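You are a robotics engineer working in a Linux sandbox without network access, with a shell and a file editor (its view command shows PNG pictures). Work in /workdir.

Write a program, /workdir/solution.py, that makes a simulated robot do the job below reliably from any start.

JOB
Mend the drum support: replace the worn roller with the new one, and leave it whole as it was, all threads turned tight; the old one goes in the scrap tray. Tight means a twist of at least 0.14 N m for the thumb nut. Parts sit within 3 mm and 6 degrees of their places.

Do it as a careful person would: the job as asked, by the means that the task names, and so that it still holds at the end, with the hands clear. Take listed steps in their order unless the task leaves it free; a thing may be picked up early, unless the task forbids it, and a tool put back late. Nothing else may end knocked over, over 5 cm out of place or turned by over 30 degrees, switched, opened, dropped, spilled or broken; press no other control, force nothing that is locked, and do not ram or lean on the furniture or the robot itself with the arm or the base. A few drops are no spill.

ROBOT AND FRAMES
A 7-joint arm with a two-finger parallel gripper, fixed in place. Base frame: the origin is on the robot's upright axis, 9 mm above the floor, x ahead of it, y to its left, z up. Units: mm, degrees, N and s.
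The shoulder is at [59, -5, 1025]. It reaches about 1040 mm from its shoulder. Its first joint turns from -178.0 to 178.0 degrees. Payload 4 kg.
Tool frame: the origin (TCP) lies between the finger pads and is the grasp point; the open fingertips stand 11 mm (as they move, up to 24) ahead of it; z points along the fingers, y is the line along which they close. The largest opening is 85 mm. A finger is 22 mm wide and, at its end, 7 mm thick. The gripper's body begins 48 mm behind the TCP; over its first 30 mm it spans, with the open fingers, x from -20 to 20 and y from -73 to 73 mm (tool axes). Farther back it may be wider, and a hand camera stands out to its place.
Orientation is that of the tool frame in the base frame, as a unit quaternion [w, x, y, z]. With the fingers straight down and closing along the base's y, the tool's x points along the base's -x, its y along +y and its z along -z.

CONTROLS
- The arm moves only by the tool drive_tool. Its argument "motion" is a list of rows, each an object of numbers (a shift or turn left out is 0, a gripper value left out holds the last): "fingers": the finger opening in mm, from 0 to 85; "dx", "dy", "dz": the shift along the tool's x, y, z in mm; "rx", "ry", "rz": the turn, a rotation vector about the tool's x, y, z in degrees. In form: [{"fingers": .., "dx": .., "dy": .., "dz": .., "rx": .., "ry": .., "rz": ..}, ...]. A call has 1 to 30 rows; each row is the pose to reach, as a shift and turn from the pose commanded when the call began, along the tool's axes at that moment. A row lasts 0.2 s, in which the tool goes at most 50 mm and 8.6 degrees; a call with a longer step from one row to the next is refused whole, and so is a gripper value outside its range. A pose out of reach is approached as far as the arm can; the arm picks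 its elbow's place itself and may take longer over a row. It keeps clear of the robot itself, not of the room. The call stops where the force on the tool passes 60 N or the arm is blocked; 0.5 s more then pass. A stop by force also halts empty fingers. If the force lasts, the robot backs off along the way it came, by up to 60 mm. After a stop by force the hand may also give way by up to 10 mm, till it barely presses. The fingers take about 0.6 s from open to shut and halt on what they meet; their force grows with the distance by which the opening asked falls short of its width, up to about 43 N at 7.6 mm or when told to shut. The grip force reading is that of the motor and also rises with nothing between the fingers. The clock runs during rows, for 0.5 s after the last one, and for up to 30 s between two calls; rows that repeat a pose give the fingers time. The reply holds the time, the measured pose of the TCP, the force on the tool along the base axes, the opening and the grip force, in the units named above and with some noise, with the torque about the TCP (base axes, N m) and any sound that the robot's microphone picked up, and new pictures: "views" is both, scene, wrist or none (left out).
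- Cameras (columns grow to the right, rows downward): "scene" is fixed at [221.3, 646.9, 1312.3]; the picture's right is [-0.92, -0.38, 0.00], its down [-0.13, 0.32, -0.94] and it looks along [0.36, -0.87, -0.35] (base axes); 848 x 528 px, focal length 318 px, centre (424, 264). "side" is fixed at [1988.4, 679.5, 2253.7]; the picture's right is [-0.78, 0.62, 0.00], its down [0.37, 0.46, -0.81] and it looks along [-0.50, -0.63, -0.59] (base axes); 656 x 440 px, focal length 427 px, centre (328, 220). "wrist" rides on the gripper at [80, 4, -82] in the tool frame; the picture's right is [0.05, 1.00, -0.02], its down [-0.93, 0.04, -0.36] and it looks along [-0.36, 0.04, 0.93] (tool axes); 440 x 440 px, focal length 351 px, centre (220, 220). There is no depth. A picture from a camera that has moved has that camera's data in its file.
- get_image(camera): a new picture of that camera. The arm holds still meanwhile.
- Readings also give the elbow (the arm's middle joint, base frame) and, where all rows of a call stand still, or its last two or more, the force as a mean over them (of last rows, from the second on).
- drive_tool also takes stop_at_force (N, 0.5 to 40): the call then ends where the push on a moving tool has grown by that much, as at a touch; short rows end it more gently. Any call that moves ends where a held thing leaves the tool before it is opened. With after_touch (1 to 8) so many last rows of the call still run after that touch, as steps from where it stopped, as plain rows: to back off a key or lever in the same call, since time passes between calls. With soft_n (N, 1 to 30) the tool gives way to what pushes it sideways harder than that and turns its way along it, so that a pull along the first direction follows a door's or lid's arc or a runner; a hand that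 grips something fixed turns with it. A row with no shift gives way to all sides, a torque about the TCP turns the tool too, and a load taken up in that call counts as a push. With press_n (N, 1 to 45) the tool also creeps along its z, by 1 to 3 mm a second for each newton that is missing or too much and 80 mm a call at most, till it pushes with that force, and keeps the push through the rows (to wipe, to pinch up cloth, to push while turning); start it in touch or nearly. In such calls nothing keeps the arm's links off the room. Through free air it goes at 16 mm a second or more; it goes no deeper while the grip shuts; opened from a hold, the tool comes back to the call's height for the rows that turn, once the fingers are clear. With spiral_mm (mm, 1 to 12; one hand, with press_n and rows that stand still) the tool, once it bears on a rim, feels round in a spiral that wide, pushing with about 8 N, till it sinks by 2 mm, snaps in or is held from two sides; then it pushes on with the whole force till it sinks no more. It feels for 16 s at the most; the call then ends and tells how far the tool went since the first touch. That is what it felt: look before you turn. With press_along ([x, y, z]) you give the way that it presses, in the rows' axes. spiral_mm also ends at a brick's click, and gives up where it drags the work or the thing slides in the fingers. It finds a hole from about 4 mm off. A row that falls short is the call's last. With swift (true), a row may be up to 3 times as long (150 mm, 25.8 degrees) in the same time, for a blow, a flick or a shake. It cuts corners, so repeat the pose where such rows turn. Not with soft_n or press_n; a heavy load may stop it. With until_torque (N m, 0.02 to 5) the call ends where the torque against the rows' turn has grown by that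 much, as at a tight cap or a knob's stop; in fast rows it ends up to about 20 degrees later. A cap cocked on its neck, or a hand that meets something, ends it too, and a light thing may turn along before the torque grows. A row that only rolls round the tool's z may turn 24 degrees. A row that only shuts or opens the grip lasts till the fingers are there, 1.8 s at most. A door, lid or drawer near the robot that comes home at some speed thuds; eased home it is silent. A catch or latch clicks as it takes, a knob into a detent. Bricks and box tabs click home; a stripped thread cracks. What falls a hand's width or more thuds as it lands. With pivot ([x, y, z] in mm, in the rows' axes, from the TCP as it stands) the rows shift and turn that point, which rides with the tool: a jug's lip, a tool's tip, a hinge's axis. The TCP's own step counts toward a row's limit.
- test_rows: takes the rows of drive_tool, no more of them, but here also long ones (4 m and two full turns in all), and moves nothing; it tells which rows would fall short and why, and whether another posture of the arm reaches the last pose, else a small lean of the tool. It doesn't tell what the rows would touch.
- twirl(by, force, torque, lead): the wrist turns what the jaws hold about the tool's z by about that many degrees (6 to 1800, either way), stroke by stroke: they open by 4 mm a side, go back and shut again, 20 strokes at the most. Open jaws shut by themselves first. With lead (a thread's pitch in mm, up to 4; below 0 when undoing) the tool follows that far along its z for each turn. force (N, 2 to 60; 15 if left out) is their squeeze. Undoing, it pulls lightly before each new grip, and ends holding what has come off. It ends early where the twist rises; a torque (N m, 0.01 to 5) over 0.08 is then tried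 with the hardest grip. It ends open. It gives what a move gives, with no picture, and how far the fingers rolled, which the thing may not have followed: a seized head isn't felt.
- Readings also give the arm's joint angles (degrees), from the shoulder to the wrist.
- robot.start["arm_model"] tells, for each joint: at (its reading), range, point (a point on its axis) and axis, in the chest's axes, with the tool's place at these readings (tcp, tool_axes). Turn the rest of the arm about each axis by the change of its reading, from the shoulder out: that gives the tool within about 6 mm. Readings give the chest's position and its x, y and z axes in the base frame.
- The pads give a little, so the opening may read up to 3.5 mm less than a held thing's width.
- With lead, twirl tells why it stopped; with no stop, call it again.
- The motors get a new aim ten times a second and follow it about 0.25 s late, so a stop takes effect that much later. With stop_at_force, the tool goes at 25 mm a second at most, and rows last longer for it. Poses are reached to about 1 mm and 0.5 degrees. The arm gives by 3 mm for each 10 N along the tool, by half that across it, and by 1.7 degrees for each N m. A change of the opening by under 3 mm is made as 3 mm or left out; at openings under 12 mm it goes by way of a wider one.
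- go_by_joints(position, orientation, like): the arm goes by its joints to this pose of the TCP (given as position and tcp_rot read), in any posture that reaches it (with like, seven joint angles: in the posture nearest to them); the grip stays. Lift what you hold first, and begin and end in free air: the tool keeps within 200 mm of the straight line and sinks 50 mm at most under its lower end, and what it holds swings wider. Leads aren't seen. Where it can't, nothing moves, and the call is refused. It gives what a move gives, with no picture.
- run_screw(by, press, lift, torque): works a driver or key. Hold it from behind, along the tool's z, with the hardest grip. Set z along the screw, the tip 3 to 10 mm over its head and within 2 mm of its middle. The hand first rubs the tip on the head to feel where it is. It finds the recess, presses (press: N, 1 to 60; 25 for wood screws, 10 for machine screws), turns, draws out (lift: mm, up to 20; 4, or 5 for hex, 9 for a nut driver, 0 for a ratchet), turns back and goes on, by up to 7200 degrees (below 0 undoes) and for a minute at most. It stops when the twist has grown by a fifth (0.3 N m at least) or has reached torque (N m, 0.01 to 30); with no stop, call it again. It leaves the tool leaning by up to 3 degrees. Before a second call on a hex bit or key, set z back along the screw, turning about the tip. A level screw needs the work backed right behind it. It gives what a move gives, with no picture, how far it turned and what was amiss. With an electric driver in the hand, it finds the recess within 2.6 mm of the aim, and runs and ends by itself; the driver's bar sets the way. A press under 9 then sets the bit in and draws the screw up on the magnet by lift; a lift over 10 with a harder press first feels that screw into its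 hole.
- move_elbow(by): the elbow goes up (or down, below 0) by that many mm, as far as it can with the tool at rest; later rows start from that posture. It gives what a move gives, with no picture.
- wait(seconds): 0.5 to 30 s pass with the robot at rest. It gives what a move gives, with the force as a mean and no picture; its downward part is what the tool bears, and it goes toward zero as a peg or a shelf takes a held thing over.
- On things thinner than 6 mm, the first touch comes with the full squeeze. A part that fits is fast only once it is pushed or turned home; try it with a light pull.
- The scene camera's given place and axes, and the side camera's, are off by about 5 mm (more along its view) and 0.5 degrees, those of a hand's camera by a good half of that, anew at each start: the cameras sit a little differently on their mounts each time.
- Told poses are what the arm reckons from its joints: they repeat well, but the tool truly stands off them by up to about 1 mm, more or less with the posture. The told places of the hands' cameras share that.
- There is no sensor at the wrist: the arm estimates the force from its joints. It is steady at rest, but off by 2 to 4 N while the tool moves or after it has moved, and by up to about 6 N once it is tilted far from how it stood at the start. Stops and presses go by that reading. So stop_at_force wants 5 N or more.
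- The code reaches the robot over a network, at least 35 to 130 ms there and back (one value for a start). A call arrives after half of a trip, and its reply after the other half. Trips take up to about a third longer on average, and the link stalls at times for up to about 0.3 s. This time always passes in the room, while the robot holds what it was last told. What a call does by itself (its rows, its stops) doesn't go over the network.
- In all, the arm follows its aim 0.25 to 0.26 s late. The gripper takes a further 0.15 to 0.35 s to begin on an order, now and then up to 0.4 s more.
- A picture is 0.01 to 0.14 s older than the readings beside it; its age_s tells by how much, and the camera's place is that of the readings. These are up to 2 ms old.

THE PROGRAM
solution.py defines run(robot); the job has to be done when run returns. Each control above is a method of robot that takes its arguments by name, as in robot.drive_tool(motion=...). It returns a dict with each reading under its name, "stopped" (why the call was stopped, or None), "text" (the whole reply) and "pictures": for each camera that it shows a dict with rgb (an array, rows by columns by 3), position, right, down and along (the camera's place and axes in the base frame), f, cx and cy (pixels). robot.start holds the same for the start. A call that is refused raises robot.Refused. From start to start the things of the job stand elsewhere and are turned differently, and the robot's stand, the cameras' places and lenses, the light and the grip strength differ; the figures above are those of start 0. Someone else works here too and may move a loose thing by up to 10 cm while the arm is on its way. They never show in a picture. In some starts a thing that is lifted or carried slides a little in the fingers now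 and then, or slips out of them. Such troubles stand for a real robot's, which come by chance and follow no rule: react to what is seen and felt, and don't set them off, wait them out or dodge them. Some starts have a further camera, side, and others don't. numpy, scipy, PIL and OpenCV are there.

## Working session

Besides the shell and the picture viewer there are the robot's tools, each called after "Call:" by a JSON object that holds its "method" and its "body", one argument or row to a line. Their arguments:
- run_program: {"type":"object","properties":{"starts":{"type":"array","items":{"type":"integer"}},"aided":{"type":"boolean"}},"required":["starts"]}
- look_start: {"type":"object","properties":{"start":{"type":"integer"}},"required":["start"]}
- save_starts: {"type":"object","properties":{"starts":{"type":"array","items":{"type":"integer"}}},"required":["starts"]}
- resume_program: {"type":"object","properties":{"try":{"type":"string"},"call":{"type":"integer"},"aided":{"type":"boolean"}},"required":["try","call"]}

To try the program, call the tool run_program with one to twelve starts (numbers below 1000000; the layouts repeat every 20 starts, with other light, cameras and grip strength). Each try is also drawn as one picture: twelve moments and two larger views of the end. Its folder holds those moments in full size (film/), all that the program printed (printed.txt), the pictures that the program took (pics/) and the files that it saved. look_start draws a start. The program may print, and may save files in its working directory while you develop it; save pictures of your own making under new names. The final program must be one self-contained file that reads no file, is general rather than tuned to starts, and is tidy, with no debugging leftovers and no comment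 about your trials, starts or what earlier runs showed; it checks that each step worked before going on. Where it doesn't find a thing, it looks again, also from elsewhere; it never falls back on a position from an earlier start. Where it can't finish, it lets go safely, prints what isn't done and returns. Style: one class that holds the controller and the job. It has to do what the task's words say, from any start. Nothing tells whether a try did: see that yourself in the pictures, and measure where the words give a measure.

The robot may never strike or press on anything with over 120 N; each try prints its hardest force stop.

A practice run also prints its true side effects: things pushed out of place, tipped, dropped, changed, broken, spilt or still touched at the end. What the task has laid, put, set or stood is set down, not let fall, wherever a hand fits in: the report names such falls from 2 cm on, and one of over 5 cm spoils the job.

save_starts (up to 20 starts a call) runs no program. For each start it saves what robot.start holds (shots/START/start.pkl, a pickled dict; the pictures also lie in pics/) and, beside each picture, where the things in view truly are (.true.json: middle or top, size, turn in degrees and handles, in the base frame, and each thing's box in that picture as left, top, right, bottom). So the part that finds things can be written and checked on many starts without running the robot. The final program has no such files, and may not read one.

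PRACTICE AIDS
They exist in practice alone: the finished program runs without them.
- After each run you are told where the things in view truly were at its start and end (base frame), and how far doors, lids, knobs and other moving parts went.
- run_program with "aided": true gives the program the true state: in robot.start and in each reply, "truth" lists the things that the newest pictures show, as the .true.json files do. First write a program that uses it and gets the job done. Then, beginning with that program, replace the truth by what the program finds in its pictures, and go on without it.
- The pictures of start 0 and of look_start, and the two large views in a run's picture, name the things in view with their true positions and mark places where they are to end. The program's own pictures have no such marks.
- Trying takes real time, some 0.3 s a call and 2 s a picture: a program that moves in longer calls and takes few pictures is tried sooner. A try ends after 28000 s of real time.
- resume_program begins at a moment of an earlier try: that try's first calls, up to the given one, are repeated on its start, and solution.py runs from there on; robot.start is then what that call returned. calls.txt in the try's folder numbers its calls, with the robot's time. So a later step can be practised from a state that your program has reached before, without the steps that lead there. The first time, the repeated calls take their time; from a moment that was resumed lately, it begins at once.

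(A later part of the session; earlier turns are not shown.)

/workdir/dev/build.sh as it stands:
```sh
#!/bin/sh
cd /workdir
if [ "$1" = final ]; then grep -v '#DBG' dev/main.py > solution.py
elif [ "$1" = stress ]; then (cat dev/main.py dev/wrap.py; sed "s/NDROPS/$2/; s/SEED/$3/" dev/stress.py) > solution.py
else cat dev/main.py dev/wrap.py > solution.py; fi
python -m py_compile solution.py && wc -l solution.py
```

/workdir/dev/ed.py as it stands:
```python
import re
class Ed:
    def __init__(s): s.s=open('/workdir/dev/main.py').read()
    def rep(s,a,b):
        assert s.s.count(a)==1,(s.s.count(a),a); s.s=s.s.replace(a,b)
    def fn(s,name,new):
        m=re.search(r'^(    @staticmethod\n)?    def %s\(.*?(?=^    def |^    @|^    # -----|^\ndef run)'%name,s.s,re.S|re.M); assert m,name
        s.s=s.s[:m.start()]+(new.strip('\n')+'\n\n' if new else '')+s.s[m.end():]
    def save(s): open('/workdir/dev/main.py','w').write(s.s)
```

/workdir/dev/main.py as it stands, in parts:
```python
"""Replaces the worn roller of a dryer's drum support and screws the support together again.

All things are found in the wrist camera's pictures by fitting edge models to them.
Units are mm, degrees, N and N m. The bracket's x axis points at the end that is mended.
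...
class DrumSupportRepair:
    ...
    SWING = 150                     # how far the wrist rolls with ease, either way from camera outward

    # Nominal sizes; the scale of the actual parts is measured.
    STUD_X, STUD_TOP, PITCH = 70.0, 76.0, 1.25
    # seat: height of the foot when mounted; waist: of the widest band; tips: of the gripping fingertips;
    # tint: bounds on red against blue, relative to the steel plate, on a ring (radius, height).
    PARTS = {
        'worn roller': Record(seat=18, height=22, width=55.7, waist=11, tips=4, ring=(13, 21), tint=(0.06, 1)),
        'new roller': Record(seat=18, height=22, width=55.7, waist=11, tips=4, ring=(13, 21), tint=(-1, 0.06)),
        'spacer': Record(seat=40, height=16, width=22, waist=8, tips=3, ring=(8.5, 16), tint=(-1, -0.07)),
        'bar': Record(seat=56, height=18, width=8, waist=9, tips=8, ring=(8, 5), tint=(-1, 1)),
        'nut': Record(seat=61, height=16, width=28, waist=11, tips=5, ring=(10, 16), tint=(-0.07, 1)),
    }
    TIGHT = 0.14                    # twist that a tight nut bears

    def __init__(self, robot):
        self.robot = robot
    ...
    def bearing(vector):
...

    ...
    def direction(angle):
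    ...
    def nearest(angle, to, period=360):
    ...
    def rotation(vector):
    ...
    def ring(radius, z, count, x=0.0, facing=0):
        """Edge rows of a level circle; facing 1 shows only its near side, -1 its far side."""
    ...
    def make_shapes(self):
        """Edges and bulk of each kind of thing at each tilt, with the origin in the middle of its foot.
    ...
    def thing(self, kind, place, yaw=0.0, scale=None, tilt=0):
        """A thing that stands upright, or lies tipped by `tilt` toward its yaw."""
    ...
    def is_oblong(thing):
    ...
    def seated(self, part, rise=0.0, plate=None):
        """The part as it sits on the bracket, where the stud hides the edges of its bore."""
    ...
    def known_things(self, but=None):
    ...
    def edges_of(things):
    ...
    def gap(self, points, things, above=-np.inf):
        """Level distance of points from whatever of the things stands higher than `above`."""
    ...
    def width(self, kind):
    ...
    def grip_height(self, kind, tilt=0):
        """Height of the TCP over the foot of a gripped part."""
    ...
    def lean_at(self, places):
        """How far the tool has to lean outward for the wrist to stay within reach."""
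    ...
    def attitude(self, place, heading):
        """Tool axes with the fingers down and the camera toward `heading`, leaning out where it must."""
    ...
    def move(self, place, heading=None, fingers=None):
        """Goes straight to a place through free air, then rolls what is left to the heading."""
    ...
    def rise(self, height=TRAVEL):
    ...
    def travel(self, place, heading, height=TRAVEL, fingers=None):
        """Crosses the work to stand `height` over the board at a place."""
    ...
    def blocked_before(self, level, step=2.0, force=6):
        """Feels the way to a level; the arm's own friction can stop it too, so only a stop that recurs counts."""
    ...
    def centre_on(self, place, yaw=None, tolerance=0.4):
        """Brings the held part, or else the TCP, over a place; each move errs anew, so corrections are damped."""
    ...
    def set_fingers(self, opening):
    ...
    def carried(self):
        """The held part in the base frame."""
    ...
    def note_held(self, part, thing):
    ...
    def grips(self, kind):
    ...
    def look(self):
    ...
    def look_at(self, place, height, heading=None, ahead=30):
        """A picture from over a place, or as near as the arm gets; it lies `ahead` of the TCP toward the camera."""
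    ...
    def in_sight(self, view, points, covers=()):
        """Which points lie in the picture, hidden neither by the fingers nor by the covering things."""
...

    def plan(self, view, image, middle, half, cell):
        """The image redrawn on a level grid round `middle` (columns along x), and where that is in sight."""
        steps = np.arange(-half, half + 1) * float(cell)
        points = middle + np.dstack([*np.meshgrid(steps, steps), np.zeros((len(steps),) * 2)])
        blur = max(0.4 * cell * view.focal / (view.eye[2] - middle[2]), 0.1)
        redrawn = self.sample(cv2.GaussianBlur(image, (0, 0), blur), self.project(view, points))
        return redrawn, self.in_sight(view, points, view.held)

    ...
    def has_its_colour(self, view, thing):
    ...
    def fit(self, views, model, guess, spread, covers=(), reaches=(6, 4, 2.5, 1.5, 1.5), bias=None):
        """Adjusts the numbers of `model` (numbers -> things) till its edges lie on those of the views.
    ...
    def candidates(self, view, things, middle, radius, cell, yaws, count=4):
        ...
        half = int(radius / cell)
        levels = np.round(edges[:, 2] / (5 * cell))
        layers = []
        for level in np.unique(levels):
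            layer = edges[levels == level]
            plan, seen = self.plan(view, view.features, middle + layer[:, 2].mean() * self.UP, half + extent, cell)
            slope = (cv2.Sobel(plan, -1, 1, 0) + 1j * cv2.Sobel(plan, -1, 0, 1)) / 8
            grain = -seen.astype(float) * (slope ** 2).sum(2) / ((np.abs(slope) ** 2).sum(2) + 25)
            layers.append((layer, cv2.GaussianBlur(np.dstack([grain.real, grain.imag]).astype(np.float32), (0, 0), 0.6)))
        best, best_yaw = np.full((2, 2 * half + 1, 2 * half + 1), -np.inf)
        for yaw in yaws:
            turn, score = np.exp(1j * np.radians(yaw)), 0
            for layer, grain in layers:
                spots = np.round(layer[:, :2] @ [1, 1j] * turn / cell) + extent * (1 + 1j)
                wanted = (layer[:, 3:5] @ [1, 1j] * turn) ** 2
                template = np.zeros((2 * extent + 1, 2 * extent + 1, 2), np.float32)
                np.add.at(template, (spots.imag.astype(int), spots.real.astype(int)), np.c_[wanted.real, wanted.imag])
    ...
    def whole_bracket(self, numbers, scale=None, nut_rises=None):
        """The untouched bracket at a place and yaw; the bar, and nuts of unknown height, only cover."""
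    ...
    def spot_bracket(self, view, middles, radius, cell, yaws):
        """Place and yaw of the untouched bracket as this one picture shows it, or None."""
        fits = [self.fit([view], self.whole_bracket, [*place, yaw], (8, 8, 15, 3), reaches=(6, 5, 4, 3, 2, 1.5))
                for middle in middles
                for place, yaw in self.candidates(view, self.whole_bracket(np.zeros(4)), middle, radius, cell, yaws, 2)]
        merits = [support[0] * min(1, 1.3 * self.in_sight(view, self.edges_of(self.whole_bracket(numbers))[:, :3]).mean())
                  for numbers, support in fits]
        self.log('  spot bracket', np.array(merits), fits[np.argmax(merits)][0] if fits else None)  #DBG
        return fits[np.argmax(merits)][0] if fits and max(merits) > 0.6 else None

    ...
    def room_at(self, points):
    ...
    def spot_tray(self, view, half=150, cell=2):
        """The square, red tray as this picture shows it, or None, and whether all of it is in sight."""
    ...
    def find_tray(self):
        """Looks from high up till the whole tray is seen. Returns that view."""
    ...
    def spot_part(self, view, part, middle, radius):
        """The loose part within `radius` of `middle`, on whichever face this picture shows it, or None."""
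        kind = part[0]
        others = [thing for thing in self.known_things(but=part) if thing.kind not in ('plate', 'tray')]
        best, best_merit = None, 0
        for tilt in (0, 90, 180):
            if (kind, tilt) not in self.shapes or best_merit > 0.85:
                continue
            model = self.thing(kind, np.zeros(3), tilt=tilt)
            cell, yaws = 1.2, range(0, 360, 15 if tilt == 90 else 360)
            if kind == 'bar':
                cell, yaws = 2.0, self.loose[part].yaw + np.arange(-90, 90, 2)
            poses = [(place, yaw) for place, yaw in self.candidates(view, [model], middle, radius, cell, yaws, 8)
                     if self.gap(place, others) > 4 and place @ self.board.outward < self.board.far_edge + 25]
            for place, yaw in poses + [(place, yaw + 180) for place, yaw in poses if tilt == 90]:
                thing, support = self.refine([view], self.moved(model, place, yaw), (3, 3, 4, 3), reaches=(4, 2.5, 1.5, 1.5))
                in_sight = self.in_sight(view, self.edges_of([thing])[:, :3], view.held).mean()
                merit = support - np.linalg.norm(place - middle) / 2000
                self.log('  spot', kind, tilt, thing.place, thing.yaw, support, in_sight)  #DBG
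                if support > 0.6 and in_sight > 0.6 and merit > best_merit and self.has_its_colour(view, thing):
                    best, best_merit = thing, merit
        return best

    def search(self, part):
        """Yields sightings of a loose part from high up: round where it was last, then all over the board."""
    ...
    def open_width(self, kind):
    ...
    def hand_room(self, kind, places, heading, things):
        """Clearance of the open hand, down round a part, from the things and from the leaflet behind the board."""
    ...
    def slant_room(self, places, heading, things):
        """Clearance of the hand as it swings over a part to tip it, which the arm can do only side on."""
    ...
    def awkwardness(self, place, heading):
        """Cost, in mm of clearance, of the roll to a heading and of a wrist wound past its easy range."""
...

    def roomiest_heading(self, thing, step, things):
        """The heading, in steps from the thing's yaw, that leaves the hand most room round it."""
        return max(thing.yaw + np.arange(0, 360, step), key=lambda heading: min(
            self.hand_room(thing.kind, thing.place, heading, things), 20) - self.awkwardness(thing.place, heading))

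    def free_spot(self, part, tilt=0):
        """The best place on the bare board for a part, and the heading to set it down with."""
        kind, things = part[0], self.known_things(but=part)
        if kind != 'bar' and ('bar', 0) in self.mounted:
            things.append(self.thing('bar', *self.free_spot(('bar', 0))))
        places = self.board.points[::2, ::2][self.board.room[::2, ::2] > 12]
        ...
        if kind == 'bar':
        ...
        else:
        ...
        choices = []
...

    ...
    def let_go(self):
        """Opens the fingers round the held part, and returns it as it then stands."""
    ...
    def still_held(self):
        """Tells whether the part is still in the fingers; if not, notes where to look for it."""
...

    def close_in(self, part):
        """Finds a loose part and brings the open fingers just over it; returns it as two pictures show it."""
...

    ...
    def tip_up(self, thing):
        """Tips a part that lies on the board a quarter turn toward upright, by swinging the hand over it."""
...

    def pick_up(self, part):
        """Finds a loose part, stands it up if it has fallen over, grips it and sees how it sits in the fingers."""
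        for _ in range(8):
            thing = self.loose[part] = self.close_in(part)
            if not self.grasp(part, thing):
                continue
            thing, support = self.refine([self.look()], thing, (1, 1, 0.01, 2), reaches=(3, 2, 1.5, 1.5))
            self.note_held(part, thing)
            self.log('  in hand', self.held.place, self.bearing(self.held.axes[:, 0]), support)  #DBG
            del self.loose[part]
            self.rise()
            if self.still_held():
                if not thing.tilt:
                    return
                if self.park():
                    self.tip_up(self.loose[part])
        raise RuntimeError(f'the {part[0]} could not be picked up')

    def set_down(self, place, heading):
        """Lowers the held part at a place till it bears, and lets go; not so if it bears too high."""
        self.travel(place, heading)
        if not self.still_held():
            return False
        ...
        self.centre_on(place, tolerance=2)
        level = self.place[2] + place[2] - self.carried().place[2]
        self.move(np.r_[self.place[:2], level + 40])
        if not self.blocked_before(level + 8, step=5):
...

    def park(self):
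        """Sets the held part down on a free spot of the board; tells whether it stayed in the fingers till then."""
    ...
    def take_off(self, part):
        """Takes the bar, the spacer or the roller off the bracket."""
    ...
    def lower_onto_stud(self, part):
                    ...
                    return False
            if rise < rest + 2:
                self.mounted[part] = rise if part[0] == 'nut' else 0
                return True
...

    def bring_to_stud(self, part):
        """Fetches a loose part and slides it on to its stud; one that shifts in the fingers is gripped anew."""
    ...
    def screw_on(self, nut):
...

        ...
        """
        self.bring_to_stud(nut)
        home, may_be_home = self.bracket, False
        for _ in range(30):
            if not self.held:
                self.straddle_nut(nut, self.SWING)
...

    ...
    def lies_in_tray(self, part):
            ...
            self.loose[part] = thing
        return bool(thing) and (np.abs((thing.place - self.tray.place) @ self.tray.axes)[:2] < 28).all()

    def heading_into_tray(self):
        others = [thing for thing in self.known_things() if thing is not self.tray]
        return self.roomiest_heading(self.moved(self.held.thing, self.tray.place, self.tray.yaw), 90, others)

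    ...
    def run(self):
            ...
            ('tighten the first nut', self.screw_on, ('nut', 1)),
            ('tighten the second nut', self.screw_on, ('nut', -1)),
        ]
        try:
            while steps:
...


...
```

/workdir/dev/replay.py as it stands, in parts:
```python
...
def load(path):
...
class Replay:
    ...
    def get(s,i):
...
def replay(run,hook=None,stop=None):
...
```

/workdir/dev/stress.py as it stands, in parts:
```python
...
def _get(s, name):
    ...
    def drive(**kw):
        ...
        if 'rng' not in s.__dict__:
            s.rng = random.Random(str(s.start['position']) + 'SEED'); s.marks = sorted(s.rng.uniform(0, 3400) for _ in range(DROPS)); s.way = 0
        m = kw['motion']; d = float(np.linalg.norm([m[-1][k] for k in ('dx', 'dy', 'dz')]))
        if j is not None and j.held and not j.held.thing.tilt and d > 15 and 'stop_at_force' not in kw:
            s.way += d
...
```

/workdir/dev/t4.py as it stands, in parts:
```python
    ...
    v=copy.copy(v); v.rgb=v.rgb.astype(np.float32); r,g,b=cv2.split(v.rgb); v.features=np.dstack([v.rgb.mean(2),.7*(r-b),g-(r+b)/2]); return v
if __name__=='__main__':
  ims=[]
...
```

View /tmp/m.png

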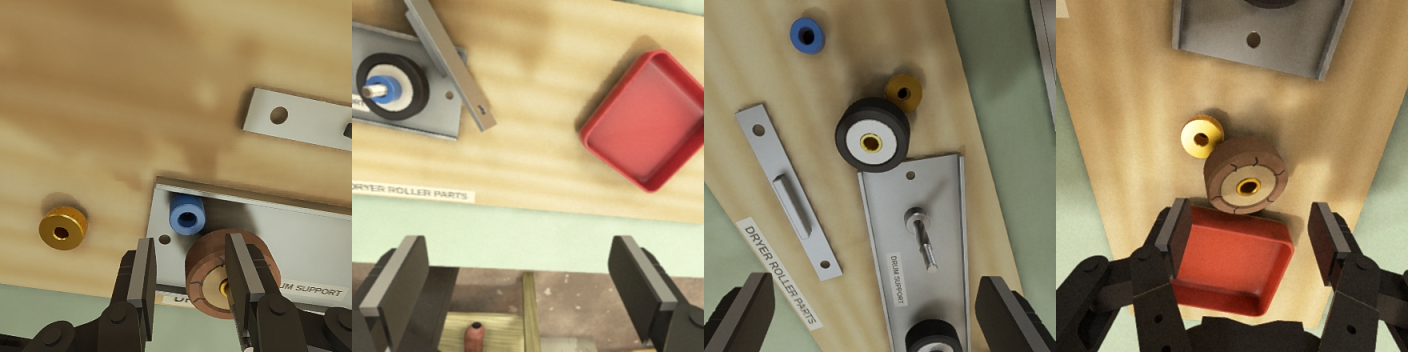

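```bash
cd /workdir && cp dev/main.py dev/main_v14.py && cat > /tmp/e4.py <<'E'
import sys; sys.path.insert(0,'/workdir/dev')
from ed import Ed
e=Ed()
e.rep("""        return {key: Record(edges=np.vstack(edges), bulk=np.array(bulk, float)) for key, (edges, bulk) in shapes.items()}
""","""        return {key: Record(edges=np.vstack(edges), bulk=np.array(bulk)) for key, (edges, bulk) in shapes.items()}
""")
e.fn('moved','''
    def moved(self, thing, place, yaw=None, lean=(0, 0)):
        """The thing in another pose; `lean` is a level rotation vector, for one that rests on something."""
        yaw = thing.yaw if yaw is None else yaw
        axes = self.rotation((*lean, 0)) @ self.rotation(yaw * self.UP)
        return Record(**{**vars(thing), 'place': np.array(place, float), 'yaw': yaw, 'lean': lean, 'axes': axes})
''')
e.fn('refine','''
    def refine(self, views, thing, shift=3, lift=0, turn=3, lean=0, **options):
        """A thing with its pose, which may be off by so much, fitted to the views, and its support in the last."""
        def model(numbers):
            return [self.moved(thing, numbers[:3], numbers[3], numbers[4:])]

        spread = (shift, shift, lift, 10 if thing.tilt == 90 else turn * self.is_oblong(thing), lean, lean)
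        numbers, support = self.fit(views, model, [*thing.place, thing.yaw, *thing.lean], spread, **options)
        return model(numbers)[0], support[-1]

    def refine_loose(self, views, thing, reaches):
        """Fits a loose part as lying flat or, where that is borne out far better, as leaning on something."""
        fits = [self.refine(views, self.moved(thing, thing.place), lift=4.5, reaches=reaches)]
        flat, support = fits[0]
        if 0.15 < support < 0.8 and self.has_its_colour(views[-1], flat):
            guesses = [thing] + [self.moved(flat, flat.place - 3 * np.cross(axis, self.UP), lean=16 * axis[:2])
                                 for axis in map(self.direction, range(0, 360, 72))]
            fits += [self.refine(views, guess, 8, 10, 3, 15, reaches=(6, 5, 4, 3, 2, 1.5, 1.5)) for guess in guesses]
        return max(fits, key=lambda fit: fit[1] - 0.15 * any(fit[0].lean))
''')
e.rep("thing, support = self.refine([view], self.moved(model, place, yaw), (3, 3, 4, 3), reaches=(4, 2.5, 1.5, 1.5))",
      "thing, support = self.refine_loose([view], self.moved(model, place, yaw), (4, 2.5, 1.5, 1.5))")
e.rep("""                merit = support - np.linalg.norm(place - middle) / 2000
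                self.log('  spot', kind, tilt, thing.place, thing.yaw, support, in_sight)  #DBG
""","""                support -= 0.1 * any(thing.lean)
                merit = support - np.linalg.norm(place - middle) / 2000
                self.log('  spot', kind, tilt, thing.place, thing.yaw, thing.lean, support, in_sight)  #DBG
""")
e.rep("self.refine([self.look()], thing, (1, 1, 0.01, 2), reaches=(3, 2, 1.5, 1.5))","self.refine([self.look()], thing, 1, 0, 2, reaches=(3, 2, 1.5, 1.5))")
e.rep("""(0.8, 0.8, 1.2, 0.5), [self.bracket, *others],""","""0.8, 1.2, 0.5, covers=[self.bracket, *others],""")
e.rep("self.refine([view], thing, (1, 1, 0.01, 2), reaches","self.refine([view], thing, 1, 0, 2, reaches")
e.save()
E
python /tmp/e4.py && cat > dev/tlean.py <<'E'
import sys,time; sys.path.insert(0,'/workdir/dev')
from replay import *
np.set_printoptions(precision=1,suppress=True)
M=load('/workdir/dev/main.py').DrumSupportRepair; M.log=M.log_fit=M.log_image=lambda *a:None
def state(run,stop):
    j=replay(run,stop=stop); k=M.__new__(M); k.__dict__.update(j.__dict__); k.shapes=k.make_shapes(); k.held=None; return k
def view(k,i):
    k.drive=lambda *a,**kw: setattr(k,'reply',k.robot.get(i)); return k.look()
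if __name__=='__main__':
  for run,part,name,after in (('016_start49',('new roller',1),'new roller',284),('016_start51',('worn roller',1),'worn roller',238)):
    k=state(run,60); k.mounted.pop(('worn roller',1)); n=0
    for i in range(after+1,len(k.robot.l)):
        r=k.robot.l[i][2]
        ts=[t for t in r.get('truth') or [] if t['name']==name and t['tilt']]
        if not r['pictures'] or not ts: continue
        v=view(k,i); c=np.array(ts[0]['centre']); t0=time.time()
        th=k.spot_part(v,part,np.r_[c[:2]+10,k.bracket.place[2]],60 if v.eye[2]-c[2]<260 else 220)
        print(run,i,round(v.eye[2]-c[2]),None if not th else (th.tilt,th.place+th.axes[:,2]*10.5-c,np.hypot(*th.lean).round()),'vis',k.in_sight(v,c+k.ring(27,10,20)[:,:3]).mean(),'%.1fs'%(time.time()-t0))
E
python dev/tlean.py
```

```text
016_start49 287 201 None vis 0.5 1.2s
016_start49 289 202 (0, array([-0.2 ,  0.9 , -0.75]), np.float64(19.0)) vis 1.0 0.2s
016_start49 292 356 (0, array([ 1.13, -0.23, -8.34]), np.float64(0.0)) vis 1.0 2.6s
016_start49 295 201 (0, array([-0.09,  1.21, -0.51]), np.float64(19.0)) vis 1.0 0.2s
016_start49 297 351 None vis 0.0 2.5s
016_start49 299 356 (0, array([ 0.21,  1.64, -1.08]), np.float64(19.0)) vis 1.0 0.3s
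016_start49 302 202 (0, array([-0.14,  1.09, -1.17]), np.float64(19.0)) vis 1.0 0.2s
016_start49 305 357 (0, array([ 1.05,  1.85, -0.18]), np.float64(19.0)) vis 1.0 0.3s
016_start49 308 201 (0, array([-0.37,  1.03, -0.8 ]), np.float64(19.0)) vis 1.0 0.2s
016_start49 310 351 None vis 0.0 1.8s
016_start49 312 355 None vis 0.25 2.0s
016_start49 314 357 None vis 0.0 2.2s
016_start49 316 356 (0, array([ 0.93,  1.97, -1.5 ]), np.float64(19.0)) vis 1.0 0.4s
016_start49 319 201 None vis 0.0 0.3s
016_start49 322 356 (0, array([ 0.85,  2.12, -0.66]), np.float64(20.0)) vis 0.7 0.3s
016_start49 325 201 None vis 0.0 0.3s
016_start49 328 350 None vis 0.0 1.9s
016_start49 330 356 (0, array([ 1.88,  0.81, -3.43]), np.float64(19.0)) vis 0.7 2.7s
016_start49 332 351 (90, array([ 138.62, -152.39,    2.79]), np.float64(15.0)) vis 0.0 2.6s
016_start49 334 354 (0, array([ 0.26,  1.9 , -1.82]), np.float64(19.0)) vis 1.0 0.3s
016_start49 336 351 (90, array([  57.83, -128.69,  -19.7 ]), np.float64(18.0)) vis 0.0 2.2s
016_start49 338 350 None vis 0.0 2.0s
016_start49 340 344 None vis 0.0 2.0s
016_start51 240 228 None vis 0.0 0.9s
016_start51 244 359 (0, array([ 0.03,  1.2 , -6.3 ]), np.float64(0.0)) vis 1.0 2.5s
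016_start51 247 204 (0, array([-1.19, -0.55,  0.07]), np.float64(19.0)) vis 1.0 0.3s
016_start51 250 358 (0, array([-1.34,  0.04, -0.98]), np.float64(19.0)) vis 1.0 0.5s
016_start51 253 203 (0, array([-1.53, -0.35, -0.62]), np.float64(18.0)) vis 1.0 0.4s
016_start51 256 358 (0, array([  3.32,  -0.94, -13.13]), np.float64(0.0)) vis 1.0 2.5s
016_start51 258 204 (0, array([ 4.29, -2.23, -9.7 ]), np.float64(0.0)) vis 1.0 1.6s
016_start51 261 137 (0, array([-0.74, -0.3 ,  0.19]), np.float64(20.0)) vis 1.0 1.4s
016_start51 264 358 None vis 0.0 1.7s
016_start51 266 203 None vis 0.0 0.2s
016_start51 268 358 (0, array([ 1.32,  0.03, -2.68]), np.float64(20.0)) vis 1.0 2.3s
016_start51 270 203 None vis 0.0 0.2s
016_start51 272 352 (90, array([ 126.63, -118.28,   -8.97]), np.float64(0.0)) vis 0.0 3.0s
016_start51 275 204 (90, array([ -6.74, -24.23,  -5.97]), np.float64(0.0)) vis 0.4 1.3s
016_start51 278 358 None vis 0.0 1.7s
016_start51 280 357 (0, array([-1.02,  0.44, -1.07]), np.float64(20.0)) vis 1.0 0.4s
016_start51 283 204 (0, array([-0.8 ,  0.06, -0.08]), np.float64(17.0)) vis 1.0 0.3s
016_start51 286 204 (0, array([-0.57,  1.2 , -2.63]), np.float64(18.0)) vis 1.0 0.3s
016_start51 289 136 (0, array([-0.73,  0.14, -0.23]), np.float64(19.0)) vis 1.0 0.3s
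016_start51 292 358 None vis 0.0 2.3s
016_start51 295 203 None vis 0.0 0.2s
016_start51 297 357 (0, array([ 5.38,  0.01, -8.29]), np.float64(18.0)) vis 1.0 2.5s
016_start51 300 203 None vis 0.0 0.2s
016_start51 302 358 (0, array([-1.52,  1.19, -1.31]), np.float64(18.0)) vis 0.6 0.3s
016_start51 304 203 None vis 0.15 0.3s
016_start51 306 357 None vis 0.0 1.6s
016_start51 308 353 (90, array([ 67.83, -37.35,  -5.08]), np.float64(4.0)) vis 0.35 1.9s
016_start51 310 358 None vis 0.0 1.6s
016_start51 312 358 None vis 0.0 1.7s
016_start51 314 203 None vis 0.0 0.2s
016_start51 316 353 (0, array([-1.33, -0.52, -0.65]), np.float64(20.0)) vis 1.0 0.4s
016_start51 318 204 None vis 0.0 0.4s
016_start51 320 348 None vis 0.0 1.5s
016_start51 323 202 None vis 0.0 0.2s
```

```bash
cd /workdir && cat > /tmp/e5.py <<'E'
import sys; sys.path.insert(0,'/workdir/dev')
from ed import Ed
e=Ed()
e.rep("if 0.15 < support < 0.8 and self.has_its_colour(views[-1], flat):","if support < 0.8 and thing.tilt != 90 and self.has_its_colour(views[0], thing):")
e.fn('roomiest_heading','''
    def roomiest_grip(self, thing, step, things, failed=()):
        """The heading, in steps from a part's yaw, that leaves the hand most room, and an offset if it is cramped."""
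        def merit(grip):
            room = self.hand_room(thing.kind, thing.place + grip.offset, grip.heading, things)
            room = min(room - 3, 0) - np.linalg.norm(grip.offset) / 2 if grip.offset.any() else min(room, 20)
            askew = abs(self.direction(grip.heading)[:2] @ thing.lean)
            repeats = np.sum(np.cos(np.radians(np.subtract(failed, grip.heading))) ** 8)
            return room - self.awkwardness(thing.place, grip.heading) - askew / 2 - 6 * repeats

        return max((Record(heading=heading, offset=ahead * self.direction(heading) + up * self.UP)
                    for heading in thing.yaw + np.arange(0, 360, step)
                    for ahead in (0, -5, 5) for up in (0, 4.5)), key=merit)
''')
e.rep("return self.roomiest_heading(self.moved(self.held.thing, self.tray.place, self.tray.yaw), 90, others)",
      "return self.roomiest_grip(self.moved(self.held.thing, self.tray.place, self.tray.yaw), 90, others).heading")
e.fn('free_spot','''
    def detour(self, part, places):
        """Cost, in mm of clearance, of parking a part far from its seat or under the rollers' ways."""
        cost = np.linalg.norm(places - self.seated(part).place, axis=1) / 40
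        stud = self.seated(('new roller', 1)).place[:2]
        for thing in filter(None, (self.tray, self.loose.get(('new roller', 1)))):
            way = thing.place[:2] - stud
            under = stud + np.outer(np.clip((places[:, :2] - stud) @ way / (way @ way + 1), 0, 1), way)
            cost += np.maximum(55 - np.linalg.norm(places[:, :2] - under, axis=1), 0) / 8
        return cost

    def free_spot(self, part, tilt=0):
        """The best place on the bare board for a part, and the heading to set it down with."""
        kind, things = part[0], self.known_things(but=part)
        if kind != 'bar' and ('bar', 0) in self.mounted:
            things.append(self.thing('bar', *self.free_spot(('bar', 0))))
        places = self.board.points[::2, ::2][self.board.room[::2, ::2] > 12]
        places = places[(np.hypot(*places[:, :2].T) > 400) & (self.lean_at(places + self.TRAVEL * self.UP) == 0)]
        if kind == 'bar':
            headings, spine, radius = self.bracket.yaw + np.arange(0, 360, 10), np.linspace(-76, 76, 9), 14
        else:
            headings, spine, radius = self.bracket.yaw + np.arange(0, 360, 30), [0], self.PARTS[kind].width / 2
        neighbours = [thing for other, thing in self.loose.items() if other != part]
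        detour, choices = self.detour(part, places), []
        for heading in headings:
            body = places[:, None] + np.outer(spine, self.direction(heading))
            gaps = [self.room_at(body) + 5, self.gap(body, things) - 5, self.gap(body, neighbours) - 20]
            room = np.minimum(np.min(gaps, axis=(0, 2)) - radius, self.hand_room(kind, places, heading, things) + 5)
            if tilt:
                room = np.minimum(room, self.slant_room(places, heading, things) + 15)
            merit = np.minimum(room, 25) - detour - self.awkwardness(places, heading) - 99 * (room <= 0)
            choices += [(merit[k], room[k], places[k], heading) for k in np.argsort(merit)[-1:]]
        _, room, place, heading = max(choices, key=lambda choice: choice[0], default=(0, 0, None, None))
        self.log('  free spot', part, place, heading, room)  #DBG
        if room <= 0:
            raise RuntimeError(f'there is no room on the board for the {kind}')
        return place, heading
''')
e.fn('grasp','''
    def grasp(self, part, thing, offset=0):
        """Lowers the open fingers round a part from straight above and shuts them; tells whether they hold it."""
        kind, yaw = part[0], thing.yaw if self.is_oblong(thing) else None
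        height, waist = self.grip_height(kind, thing.tilt), self.waist(kind, thing.tilt)
        middle = thing.place + waist * thing.axes[:, 2] + offset
        level = middle[2] + height - waist
        place = middle - self.attitude(np.r_[middle[:2], level], self.heading)[:, 2] * (height - waist)
        self.move(np.r_[place[:2], self.place[2]], None if yaw is None else self.nearest(yaw, self.heading, 180))
        if self.blocked_before(level, step=5) and self.place[2] > level + 2:
            self.log(' blocked', self.place[2] - level)  #DBG
            return False
        self.centre_on(place, yaw)
        self.set_fingers(0)
        self.log(' grasp', part, self.reply['gripper_width'] - self.width(kind), offset)  #DBG
        if not self.grips(kind):
            self.set_fingers(self.open_width(kind))
            return False
        self.note_held(part, thing)
        return True
''')
e.fn('close_in','''
    def close_in(self, part, failed):
        """Finds a loose part and brings the open fingers just over it; returns it as seen twice, and the grip."""
        kind, board = part[0], self.bracket.place[2]
        sightings = self.search(part)
        for _ in range(20):
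            last, others = self.loose[part], self.known_things(but=part)
            grip = self.roomiest_grip(last, 180 if self.is_oblong(last) else 15, others, failed)
            above = self.look_at(last.place, self.TRAVEL + (40 if kind == 'bar' else 0), grip.heading, 40)
            thing = self.spot_part(above, part, np.r_[last.place[:2], board], 60)
            self.loose[part] = thing or next(sightings)
            if not thing or thing.tilt != last.tilt or np.linalg.norm((thing.place - last.place)[:2]) > 15:
                continue
            grip = self.roomiest_grip(thing, 180 if self.is_oblong(thing) else 15, others, failed)
            self.travel(thing.place, grip.heading, fingers=self.open_width(kind))
            by_stud = self.gap(thing.place, others, board + 30) < self.open_width(kind) / 2 + 30
            level = max(board + (108 if by_stud else 68), self.edges_of([thing])[:, 2].max() + 38)
            self.move(np.r_[thing.place[:2], level])
            views = [above, self.look()]
            thing, support = self.refine_loose(views, thing, (8, 6, 4, 2.5, 1.5, 1.5))
            self.log(' pick', part, thing.tilt, thing.place, thing.place[2] - board, thing.yaw, support, thing.lean)  #DBG
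            if abs(thing.place[2] - board) < 2.7 and not any(thing.lean):
                thing, support = self.refine(views, self.moved(thing, np.r_[thing.place[:2], board]))
            if support > (0.6 if thing.tilt or any(thing.lean) else 0.5):
                return thing, grip
            self.loose[part] = next(sightings)
        raise RuntimeError(f'the {kind} was not found')
''')
e.fn('pick_up','''
    def pick_up(self, part):
        """Finds a loose part, stands it up if it has fallen over, grips it and sees how it sits in the fingers."""
        failed = []
        for _ in range(10):
            thing, grip = self.close_in(part, failed)
            if not self.grasp(part, thing, grip.offset):
                failed.append(self.heading)
                continue
            thing, support = self.refine([self.look()], thing, 1, 0, 2, reaches=(3, 2, 1.5, 1.5))
            self.note_held(part, thing)
            self.log('  in hand', self.held.place, self.bearing(self.held.axes[:, 0]), support)  #DBG
            del self.loose[part]
            failed.clear()
            self.rise()
            if self.still_held():
                if not thing.tilt and not any(thing.lean):
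                    return
                if self.park() and thing.tilt:
                    self.tip_up(self.loose[part])
        raise RuntimeError(f'the {part[0]} could not be picked up')
''')
e.rep("""        level = self.place[2] + place[2] - self.carried().place[2]
        self.move(np.r_[self.place[:2], level + 40])""","""        lowest = min(self.carried().place[2], *self.edges_of([self.carried()])[:, 2])
        level = self.place[2] + place[2] - lowest
        self.move(np.r_[self.place[:2], level + 40])""")
e.rep("""            if rise < rest + 2:
                self.mounted[part] = rise if""","""            if rise < rest + (10 if attempt and part[0] != 'nut' else 2):
                self.mounted[part] = rise if""")
e.rep("""        self.bring_to_stud(nut)
        home,""","""        self.bring_to_stud(nut)
        if self.held and np.hypot(*self.held.place[:2]) > 2:
            self.let_go()
        home,""")
e.fn('scrap','''
    def put_in_tray(self, part):
        for _ in range(4):
            if not self.still_held():
                self.pick_up(part)
            tray, whole = self.spot_tray(self.look_at(self.tray.place, self.TRAVEL + 25, self.heading_into_tray(), 48))
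            if not whole or np.linalg.norm(tray.place - self.tray.place) > 5:
                self.find_tray()
            if self.still_held():
                self.set_down(self.tray.place + 4 * self.UP, self.heading_into_tray())
            if not self.still_held() and self.lies_in_tray(part):
                return
        raise RuntimeError(f'the {part[0]} could not be set down in the tray')

    def scrap(self, part):
        self.take_off(part)
        self.put_in_tray(part)

    def check_scrap(self, part):
        if not self.lies_in_tray(part):
            self.put_in_tray(part)
''')
e.rep("""            ('tighten the second nut', self.screw_on, ('nut', -1)),
""","""            ('tighten the second nut', self.screw_on, ('nut', -1)),
            ('see that the worn roller is still in the tray', self.check_scrap, ('worn roller', 1)),
""")
e.rep("[:2] < 28).all()","[:2] < 33).all()")
e.rep("""            layers.append((layer, cv2.GaussianBlur(np.dstack([grain.real, grain.imag]).astype(np.float32), (0, 0), 0.6)))""",
"""            layers.append((layer, cv2.GaussianBlur(np.float32(np.dstack([grain.real, grain.imag])), (0, 0), 0.6)))""")
e.rep("""        merits = [support[0] * min(1, 1.3 * self.in_sight(view, self.edges_of(self.whole_bracket(numbers))[:, :3]).mean())
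                  for numbers, support in fits]""","""        merits = [support[0] * min(1, 1.3 * self.share_in_sight(view, self.whole_bracket(numbers)))
                  for numbers, support in fits]""")
e.rep("in_sight = self.in_sight(view, self.edges_of([thing])[:, :3], view.held).mean()","in_sight = self.share_in_sight(view, [thing])")
e.rep("""    def plan(self, view""","""    def share_in_sight(self, view, things):
        return self.in_sight(view, self.edges_of(things)[:, :3], view.held).mean()

    def plan(self, view""")
e.save()
E
python /tmp/e5.py && awk 'length>120 && !/#DBG/ {print FILENAME": "FNR": "length}' dev/main.py; python dev/tlean.py | awk '{print ($4=="None"?"None":substr($4,1,3)), $(NF-1)}' | sort | uniq -c; cat dev/drops.py
```

```text
      1 (0, 0.6
      2 (0, 0.7
     23 (0, 1.0
      1 (90 0.0
      1 (90 0.35
      1 (90 0.4
     25 None 0.0
      1 None 0.15
      1 None 0.25
      1 None 0.5
import sys,pickle,numpy as np,glob,re
NAMES={'nut':'thumb nut','bar':'keeper bar'}
for run in sorted(glob.glob('/workdir/runs/%s*'%sys.argv[1])):
    l=pickle.load(open(run+'/log.pkl','rb')); L=open(run+'/log.txt').read().split('\n'); print('==',run[-11:],open(run+'/printed.txt').read()[:50].strip())
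    B=[t for c in l for t in (c[2].get('truth') or []) if t['name']=='roller bracket'][0]; z0=B['foot_top_z'][0]; a=np.radians(B['yaw'])
    for n,line in enumerate(L):
        if ' DROP' in line or ('!!' in line and 'left the tool' in line):
            i=int(line.split()[0]); rest=L[n:]; lost=next((x for x in rest if 'LOST' in x or 'DROP' in x),"('?'"); kind=re.search(r"\('([a-z ?]+)'",lost).group(1)
            out=[]
            for x in rest[1:]:
                w=x.split()
                if 'DROP' in x or 'STEP' in x: break
                if len(w)>2 and w[2] in('pick','on'):
                    r=l[int(w[0])][2]; T=[t for t in r['truth'] if t['name']==NAMES.get(kind,kind)]
                    t=min(T,key=lambda t:np.hypot(*np.subtract(t['centre'],r['position'])[:2]),default=None)
                    if t:
                        d=np.subtract(t['centre'],B['centre']); rel=(d[0]*np.cos(a)+d[1]*np.sin(a),-d[0]*np.sin(a)+d[1]*np.cos(a))
                        tr='true t%d z%d (%d,%d)'%(t['tilt'],t['foot_top_z'][0]-z0,*rel)
                    else: tr='none'
                    out.append('%s:%s %s s%s %s'%(w[0],w[2],x.split(') ')[1].split()[0] if w[2]=='pick' else '',w[-1],tr))
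                elif len(w)>2 and w[2] in('tip','blocked'): out.append(' '.join(w[2:6]))
                elif '!!' in x and 'torque' not in x: out.append(x[:60])
            print('  ',' '.join(line.split()[:11])[:62],'->','; '.join(out[:int(sys.argv[2]) if len(sys.argv)>2 else 9]))
```

```bash
cd /workdir && sed -i "s/thing.place\[2\] - board, thing.yaw, support, thing.lean)/thing.place[2] - board, thing.yaw, thing.lean, support)/" dev/main.py && sed -i "s/and not j.held.thing.tilt and d > 15/and not j.held.fallen and not j.held.thing.tilt and j.held.part[0] != 'bar' and d > 15/; s/uniform(0, 3400)/uniform(0, 3300)/" dev/stress.py && sh dev/build.sh stress 5 c
```

```text
1438 solution.py
```

Call:
{"method": "run_program", "body": {
  "starts": [0,1,2,4,5,6,7,8],
  "aided": true
}}

```text
start 0: the program ran to its end; ended at 1010 s after 655 calls; force stops 0; side effects: none; picture: runs/018_start0/film.png
truly, at the start (base frame, mm): roller bracket middle [528.0, 172.0, 772.0], turned -56.0 degrees; new roller middle [678.0, 144.0, 745.0], turned -113.0 degrees; new roller middle [567.0, 115.0, 763.0], turned -56.0 degrees; keeper bar middle [528.0, 172.0, 799.0], turned -56.0 degrees; thumb nut middle [489.0, 230.0, 803.0], turned -56.0 degrees; thumb nut middle [567.0, 115.0, 804.0], turned -168.0 degrees; worn roller middle [489.0, 230.0, 763.0], turned -56.0 degrees; scrap top [731.0, -9.0, 738.0], turned -47.0 degrees; scrap tray middle [731.0, -9.0, 748.0], turned -47.0 degrees
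truly, at the end (base frame, mm): roller bracket middle [526.0, 170.0, 772.0], turned -56.0 degrees; new roller middle [487.0, 228.0, 763.0], turned 102.0 degrees; new roller middle [566.0, 113.0, 763.0], turned -56.0 degrees; spacer middle [566.0, 113.0, 782.0], turned -56.0 degrees; keeper bar middle [527.0, 170.0, 799.0], turned -55.0 degrees; thumb nut middle [487.0, 228.0, 803.0], turned 38.0 degrees; thumb nut middle [566.0, 113.0, 803.0], turned 168.0 degrees; worn roller middle [731.0, -7.0, 749.0], turned -47.0 degrees; scrap top [732.0, -8.0, 738.0], turned -47.0 degrees; scrap tray middle [732.0, -8.0, 748.0], turned -47.0 degrees; dryer roller parts board middle [565.0, 190.0, 730.0], turned -52.0 degrees; drum support leaflet middle [762.0, 377.0, 858.0], turned -49.0 degrees
The roller is replaced, both nuts are tight and the worn roller is in the tray.

start 1: the program ran to its end; ended at 1097 s after 703 calls; force stops 0; side effects: none; picture: runs/018_start1/film.png
truly, at the start (base frame, mm): roller bracket middle [404.0, -317.0, 771.0], turned -88.0 degrees; new roller middle [450.0, -24.0, 745.0], turned -166.0 degrees; spacer middle [401.0, -249.0, 781.0], turned -88.0 degrees; new roller middle [407.0, -384.0, 762.0], turned -88.0 degrees; spacer middle [407.0, -384.0, 781.0], turned -88.0 degrees; keeper bar middle [404.0, -317.0, 797.0], turned -88.0 degrees; thumb nut middle [401.0, -249.0, 804.0], turned 24.0 degrees; thumb nut middle [407.0, -384.0, 801.0], turned -88.0 degrees; worn roller middle [401.0, -249.0, 762.0], turned -88.0 degrees; scrap top [460.0, -540.0, 738.0], turned -47.0 degrees; drum support leaflet middle [716.0, -296.0, 859.0], turned -97.0 degrees; dryer roller parts board middle [447.0, -294.0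, 730.0], turned -89.0 degrees
truly, at the end (base frame, mm): roller bracket middle [402.0, -318.0, 771.0], turned -88.0 degrees; new roller middle [400.0, -251.0, 762.0], turned 31.0 degrees; spacer middle [399.0, -251.0, 781.0], turned -98.0 degrees; new roller middle [405.0, -385.0, 762.0], turned -88.0 degrees; spacer middle [405.0, -385.0, 781.0], turned -88.0 degrees; keeper bar middle [403.0, -318.0, 797.0], turned -88.0 degrees; thumb nut middle [400.0, -251.0, 801.0], turned -83.0 degrees; thumb nut middle [405.0, -386.0, 801.0], turned -2.0 degrees; worn roller middle [458.0, -540.0, 749.0], turned -137.0 degrees; scrap top [461.0, -541.0, 738.0], turned -47.0 degrees; scrap tray middle [461.0, -541.0, 748.0], turned -47.0 degrees; dryer roller parts board middle [448.0, -295.0, 730.0], turned -89.0 degrees; drum support leaflet middle [716.0, -296.0, 859.0], turned -97.0 degrees
The roller is replaced, both nuts are tight and the worn roller is in the tray.

start 2: the program ran to its end; ended at 1196 s after 759 calls; force stops 0; side effects: none; picture: runs/018_start2/film.png
truly, at the start (base frame, mm): roller bracket middle [617.0, 173.0, 789.0], turned -36.0 degrees; new roller middle [404.0, 448.0, 763.0], turned 60.0 degrees; new roller middle [671.0, 135.0, 780.0], turned -36.0 degrees; spacer middle [671.0, 135.0, 798.0], turned -36.0 degrees; keeper bar middle [617.0, 173.0, 814.0], turned -36.0 degrees; thumb nut middle [563.0, 212.0, 820.0], turned 69.0 degrees; thumb nut middle [671.0, 135.0, 820.0], turned 158.0 degrees; worn roller middle [563.0, 212.0, 780.0], turned -36.0 degrees; scrap top [808.0, 73.0, 757.0], turned -105.0 degrees
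truly, at the end (base frame, mm): roller bracket middle [619.0, 199.0, 789.0], turned -16.0 degrees; new roller middle [555.0, 218.0, 780.0], turned 176.0 degrees; new roller middle [682.0, 181.0, 780.0], turned -16.0 degrees; keeper bar middle [620.0, 200.0, 814.0], turned -16.0 degrees; thumb nut middle [556.0, 218.0, 825.0], turned 92.0 degrees; thumb nut middle [696.0, 21.0, 760.0], turned 40.0 degrees; worn roller middle [805.0, 72.0, 767.0], turned -104.0 degrees; scrap top [807.0, 73.0, 757.0], turned -105.0 degrees; small orange t-shirt middle [336.0, 743.0, 775.0], its own corners (two of the hem, then the upper outer ends) [[321.0, 713.0, 753.0], [344.0, 726.0, 746.0], [438.0, 722.0, 745.0], [248.0, 797.0, 746.0]], the middle of its top edge [356.0, 786.0, 746.0], 21% lying open; drum support leaflet middle [779.0, 408.0, 877.0], turned -46.0 degrees
Stopped: the nut was not found. Not done: tighten the first nut, tighten the second nut, see that the worn roller is still in the tray.

start 4: the program ran to its end; ended at 645 s after 391 calls; force stops 0; side effects: dr worn was dropped, not set down; picture: runs/018_start4/film.png
truly, at the start (base frame, mm): roller bracket middle [527.0, 234.0, 785.0], turned -46.0 degrees; new roller middle [356.0, 345.0, 758.0], turned -96.0 degrees; spacer middle [478.0, 284.0, 795.0], turned -46.0 degrees; new roller middle [575.0, 184.0, 776.0], turned -46.0 degrees; spacer middle [575.0, 184.0, 795.0], turned -46.0 degrees; keeper bar middle [527.0, 234.0, 812.0], turned -46.0 degrees; thumb nut middle [478.0, 284.0, 817.0], turned 61.0 degrees; thumb nut middle [575.0, 184.0, 817.0], turned -46.0 degrees; worn roller middle [478.0, 284.0, 776.0], turned -46.0 degrees; scrap top [774.0, 85.0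, 751.0], turned 159.0 degrees; dryer roller parts board middle [585.0, 232.0, 743.0], turned -40.0 degrees
truly, at the end (base frame, mm): roller bracket middle [526.0, 231.0, 785.0], turned -45.0 degrees; new roller middle [356.0, 345.0, 758.0], turned -96.0 degrees; spacer middle [375.0, 426.0, 756.0], turned -15.0 degrees; new roller middle [575.0, 182.0, 776.0], turned -45.0 degrees; keeper bar middle [583.0, 307.0, 757.0], turned -45.0 degrees; thumb nut middle [439.0, 385.0, 756.0], turned -88.0 degrees; thumb nut middle [695.0, 209.0, 756.0], turned -148.0 degrees; worn roller middle [747.0, 4.0, 775.0], turned 162.0 degrees; scrap top [775.0, 85.0, 751.0], turned 160.0 degrees; small orange t-shirt middle [275.0, 757.0, 770.0], its own corners (two of the hem, then the upper outer ends) [[262.0, 726.0, 748.0], [284.0, 740.0, 740.0], [378.0, 741.0, 740.0], [183.0, 805.0, 741.0]], the middle of its top edge [293.0, 801.0, 741.0], 21% lying open
Stopped: the worn roller was not found. Not done: scrap the worn roller, fit the new roller, refit the spacer, refit the bar, tighten the first nut, tighten the second nut, see that the worn roller is still in the tray.

start 5: the program ran to its end; ended at 963 s after 574 calls; force stops 0; side effects: none; picture: runs/018_start5/film.png
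truly, at the start (base frame, mm): roller bracket middle [479.0, -133.0, 781.0], turned -85.0 degrees; new roller middle [545.0, 42.0, 754.0], turned -168.0 degrees; spacer middle [474.0, -64.0, 791.0], turned -85.0 degrees; new roller middle [485.0, -201.0, 772.0], turned -85.0 degrees; keeper bar middle [479.0, -133.0, 807.0], turned -85.0 degrees; thumb nut middle [474.0, -64.0, 812.0], turned -85.0 degrees; thumb nut middle [485.0, -201.0, 812.0], turned -85.0 degrees; worn roller middle [474.0, -64.0, 772.0], turned -85.0 degrees; scrap top [517.0, -341.0, 747.0], turned -2.0 degrees; dryer roller parts board middle [488.0, -200.0, 739.0], turned -87.0 degrees; scrap tray middle [517.0, -341.0, 756.0], turned -2.0 degrees; drum support leaflet middle [761.0, -158.0, 868.0], turned -84.0 degrees
truly, at the end (base frame, mm): roller bracket middle [477.0, -126.0, 781.0], turned -85.0 degrees; new roller middle [471.0, -58.0, 772.0], turned 168.0 degrees; spacer middle [471.0, -58.0, 791.0], turned -103.0 degrees; new roller middle [484.0, -195.0, 772.0], turned -85.0 degrees; keeper bar middle [478.0, -126.0, 807.0], turned -85.0 degrees; thumb nut middle [471.0, -57.0, 812.0], turned -174.0 degrees; thumb nut middle [484.0, -195.0, 812.0], turned 177.0 degrees; worn roller middle [518.0, -340.0, 758.0], turned 10.0 degrees; scrap top [518.0, -341.0, 747.0], turned -2.0 degrees; scrap tray middle [518.0, -341.0, 756.0], turned -2.0 degrees; dryer roller parts board middle [488.0, -200.0, 739.0], turned -87.0 degrees; drum support leaflet middle [761.0, -158.0, 868.0], turned -84.0 degrees
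The roller is replaced, both nuts are tight and the worn roller is in the tray.

start 6: the program ran to its end; ended at 818 s after 529 calls; force stops 0; side effects: dr worn was dropped, not set down; picture: runs/018_start6/film.png
truly, at the start (base frame, mm): roller bracket middle [472.0, 406.0, 774.0], turned -51.0 degrees; new roller middle [320.0, 533.0, 749.0], turned 142.0 degrees; spacer middle [430.0, 458.0, 783.0], turned -51.0 degrees; new roller middle [513.0, 355.0, 766.0], turned -51.0 degrees; spacer middle [513.0, 355.0, 783.0], turned -51.0 degrees; keeper bar middle [472.0, 406.0, 800.0], turned -51.0 degrees; thumb nut middle [430.0, 458.0, 806.0], turned 145.0 degrees; thumb nut middle [513.0, 355.0, 806.0], turned 149.0 degrees; worn roller middle [430.0, 458.0, 766.0], turned -51.0 degrees; scrap top [676.0, 175.0, 742.0], turned -164.0 degrees; dryer roller parts board middle [502.0, 346.0, 734.0], turned -46.0 degrees
truly, at the end (base frame, mm): roller bracket middle [476.0, 404.0, 774.0], turned -51.0 degrees; new roller middle [435.0, 455.0, 766.0], turned -151.0 degrees; spacer middle [434.0, 455.0, 783.0], turned 11.0 degrees; new roller middle [517.0, 352.0, 766.0], turned -51.0 degrees; spacer middle [517.0, 352.0, 783.0], turned -52.0 degrees; keeper bar middle [476.0, 405.0, 800.0], turned -51.0 degrees; thumb nut middle [435.0, 455.0, 804.0], turned -123.0 degrees; thumb nut middle [517.0, 352.0, 804.0], turned -141.0 degrees; worn roller middle [678.0, 183.0, 752.0], turned -73.0 degrees; scrap top [677.0, 176.0, 742.0], turned -164.0 degrees; scrap tray middle [677.0, 176.0, 752.0], turned -164.0 degrees; dryer roller parts board middle [502.0, 347.0, 734.0], turned -46.0 degrees; drum support leaflet middle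 [695.0, 512.0, 862.0], turned -45.0 degrees
The roller is replaced, both nuts are tight and the worn roller is in the tray.

start 7: the program ran to its end; ended at 836 s after 514 calls; force stops 0; side effects: none; picture: runs/018_start7/film.png
truly, at the start (base frame, mm): roller bracket middle [546.0, 117.0, 787.0], turned -42.0 degrees; new roller middle [486.0, 366.0, 760.0], turned 31.0 degrees; spacer middle [494.0, 163.0, 797.0], turned -42.0 degrees; new roller middle [598.0, 70.0, 778.0], turned -42.0 degrees; spacer middle [598.0, 70.0, 797.0], turned -42.0 degrees; keeper bar middle [546.0, 117.0, 814.0], turned -42.0 degrees; thumb nut middle [494.0, 163.0, 820.0], turned 15.0 degrees; thumb nut middle [598.0, 70.0, 819.0], turned 55.0 degrees; worn roller middle [494.0, 163.0, 778.0], turned -42.0 degrees; scrap top [783.0, -19.0, 754.0], turned 117.0 degrees
truly, at the end (base frame, mm): roller bracket middle [546.0, 117.0, 787.0], turned -42.0 degrees; new roller middle [494.0, 163.0, 778.0], turned -102.0 degrees; spacer middle [494.0, 163.0, 797.0], turned -26.0 degrees; new roller middle [598.0, 70.0, 778.0], turned -41.0 degrees; spacer middle [598.0, 70.0, 797.0], turned -41.0 degrees; keeper bar middle [546.0, 117.0, 814.0], turned -42.0 degrees; thumb nut middle [494.0, 163.0, 819.0], turned -141.0 degrees; thumb nut middle [598.0, 70.0, 819.0], turned -96.0 degrees; worn roller middle [783.0, -20.0, 765.0], turned -63.0 degrees; scrap top [783.0, -19.0, 754.0], turned 117.0 degrees; scrap tray middle [783.0, -19.0, 764.0], turned 117.0 degrees; dryer roller parts board middle [600.0, 150.0, 745.0], turned -44.0 degrees; drum support leaflet middle [814.0, 345.0, 874.0], turned -54.0 degrees
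The roller is replaced, both nuts are tight and the worn roller is in the tray.

start 8: the program ran to its end; ended at 983 s after 666 calls; force stops 0; side effects: none; picture: runs/018_start8/film.png
truly, at the start (base frame, mm): roller bracket middle [516.0, 260.0, 789.0], turned -42.0 degrees; new roller middle [379.0, 473.0, 763.0], turned 18.0 degrees; spacer middle [466.0, 304.0, 798.0], turned -42.0 degrees; new roller middle [566.0, 215.0, 780.0], turned -42.0 degrees; keeper bar middle [516.0, 260.0, 814.0], turned -42.0 degrees; thumb nut middle [466.0, 304.0, 819.0], turned -42.0 degrees; thumb nut middle [566.0, 215.0, 819.0], turned -42.0 degrees; worn roller middle [466.0, 304.0, 780.0], turned -42.0 degrees; scrap top [729.0, 165.0, 756.0], turned 102.0 degrees; small orange t-shirt middle [331.0, 757.0, 775.0], its own corners (two of the hem, then the upper outer ends) [[317.0, 726.0, 753.0], [339.0, 740.0, 746.0], [433.0, 737.0, 745.0], [241.0, 808.0, 746.0]], the middle of its top edge [350.0, 800.0, 746.0], 21% lying open
truly, at the end (base frame, mm): roller bracket middle [514.0, 259.0, 789.0], turned -40.0 degrees; new roller middle [463.0, 303.0, 780.0], turned -13.0 degrees; new roller middle [565.0, 217.0, 780.0], turned -40.0 degrees; keeper bar middle [514.0, 259.0, 814.0], turned -40.0 degrees; thumb nut middle [463.0, 303.0, 819.0], turned -106.0 degrees; thumb nut middle [565.0, 216.0, 819.0], turned -32.0 degrees; worn roller middle [728.0, 165.0, 767.0], turned -62.0 degrees; scrap top [729.0, 165.0, 756.0], turned 102.0 degrees; scrap tray middle [729.0, 165.0, 766.0], turned 102.0 degrees; dryer roller parts board middle [592.0, 233.0, 748.0], turned -44.0 degrees; drum support leaflet middle [782.0, 431.0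, 877.0], turned -52.0 degrees
The roller is replaced, both nuts are tight and the worn roller is in the tray.
```

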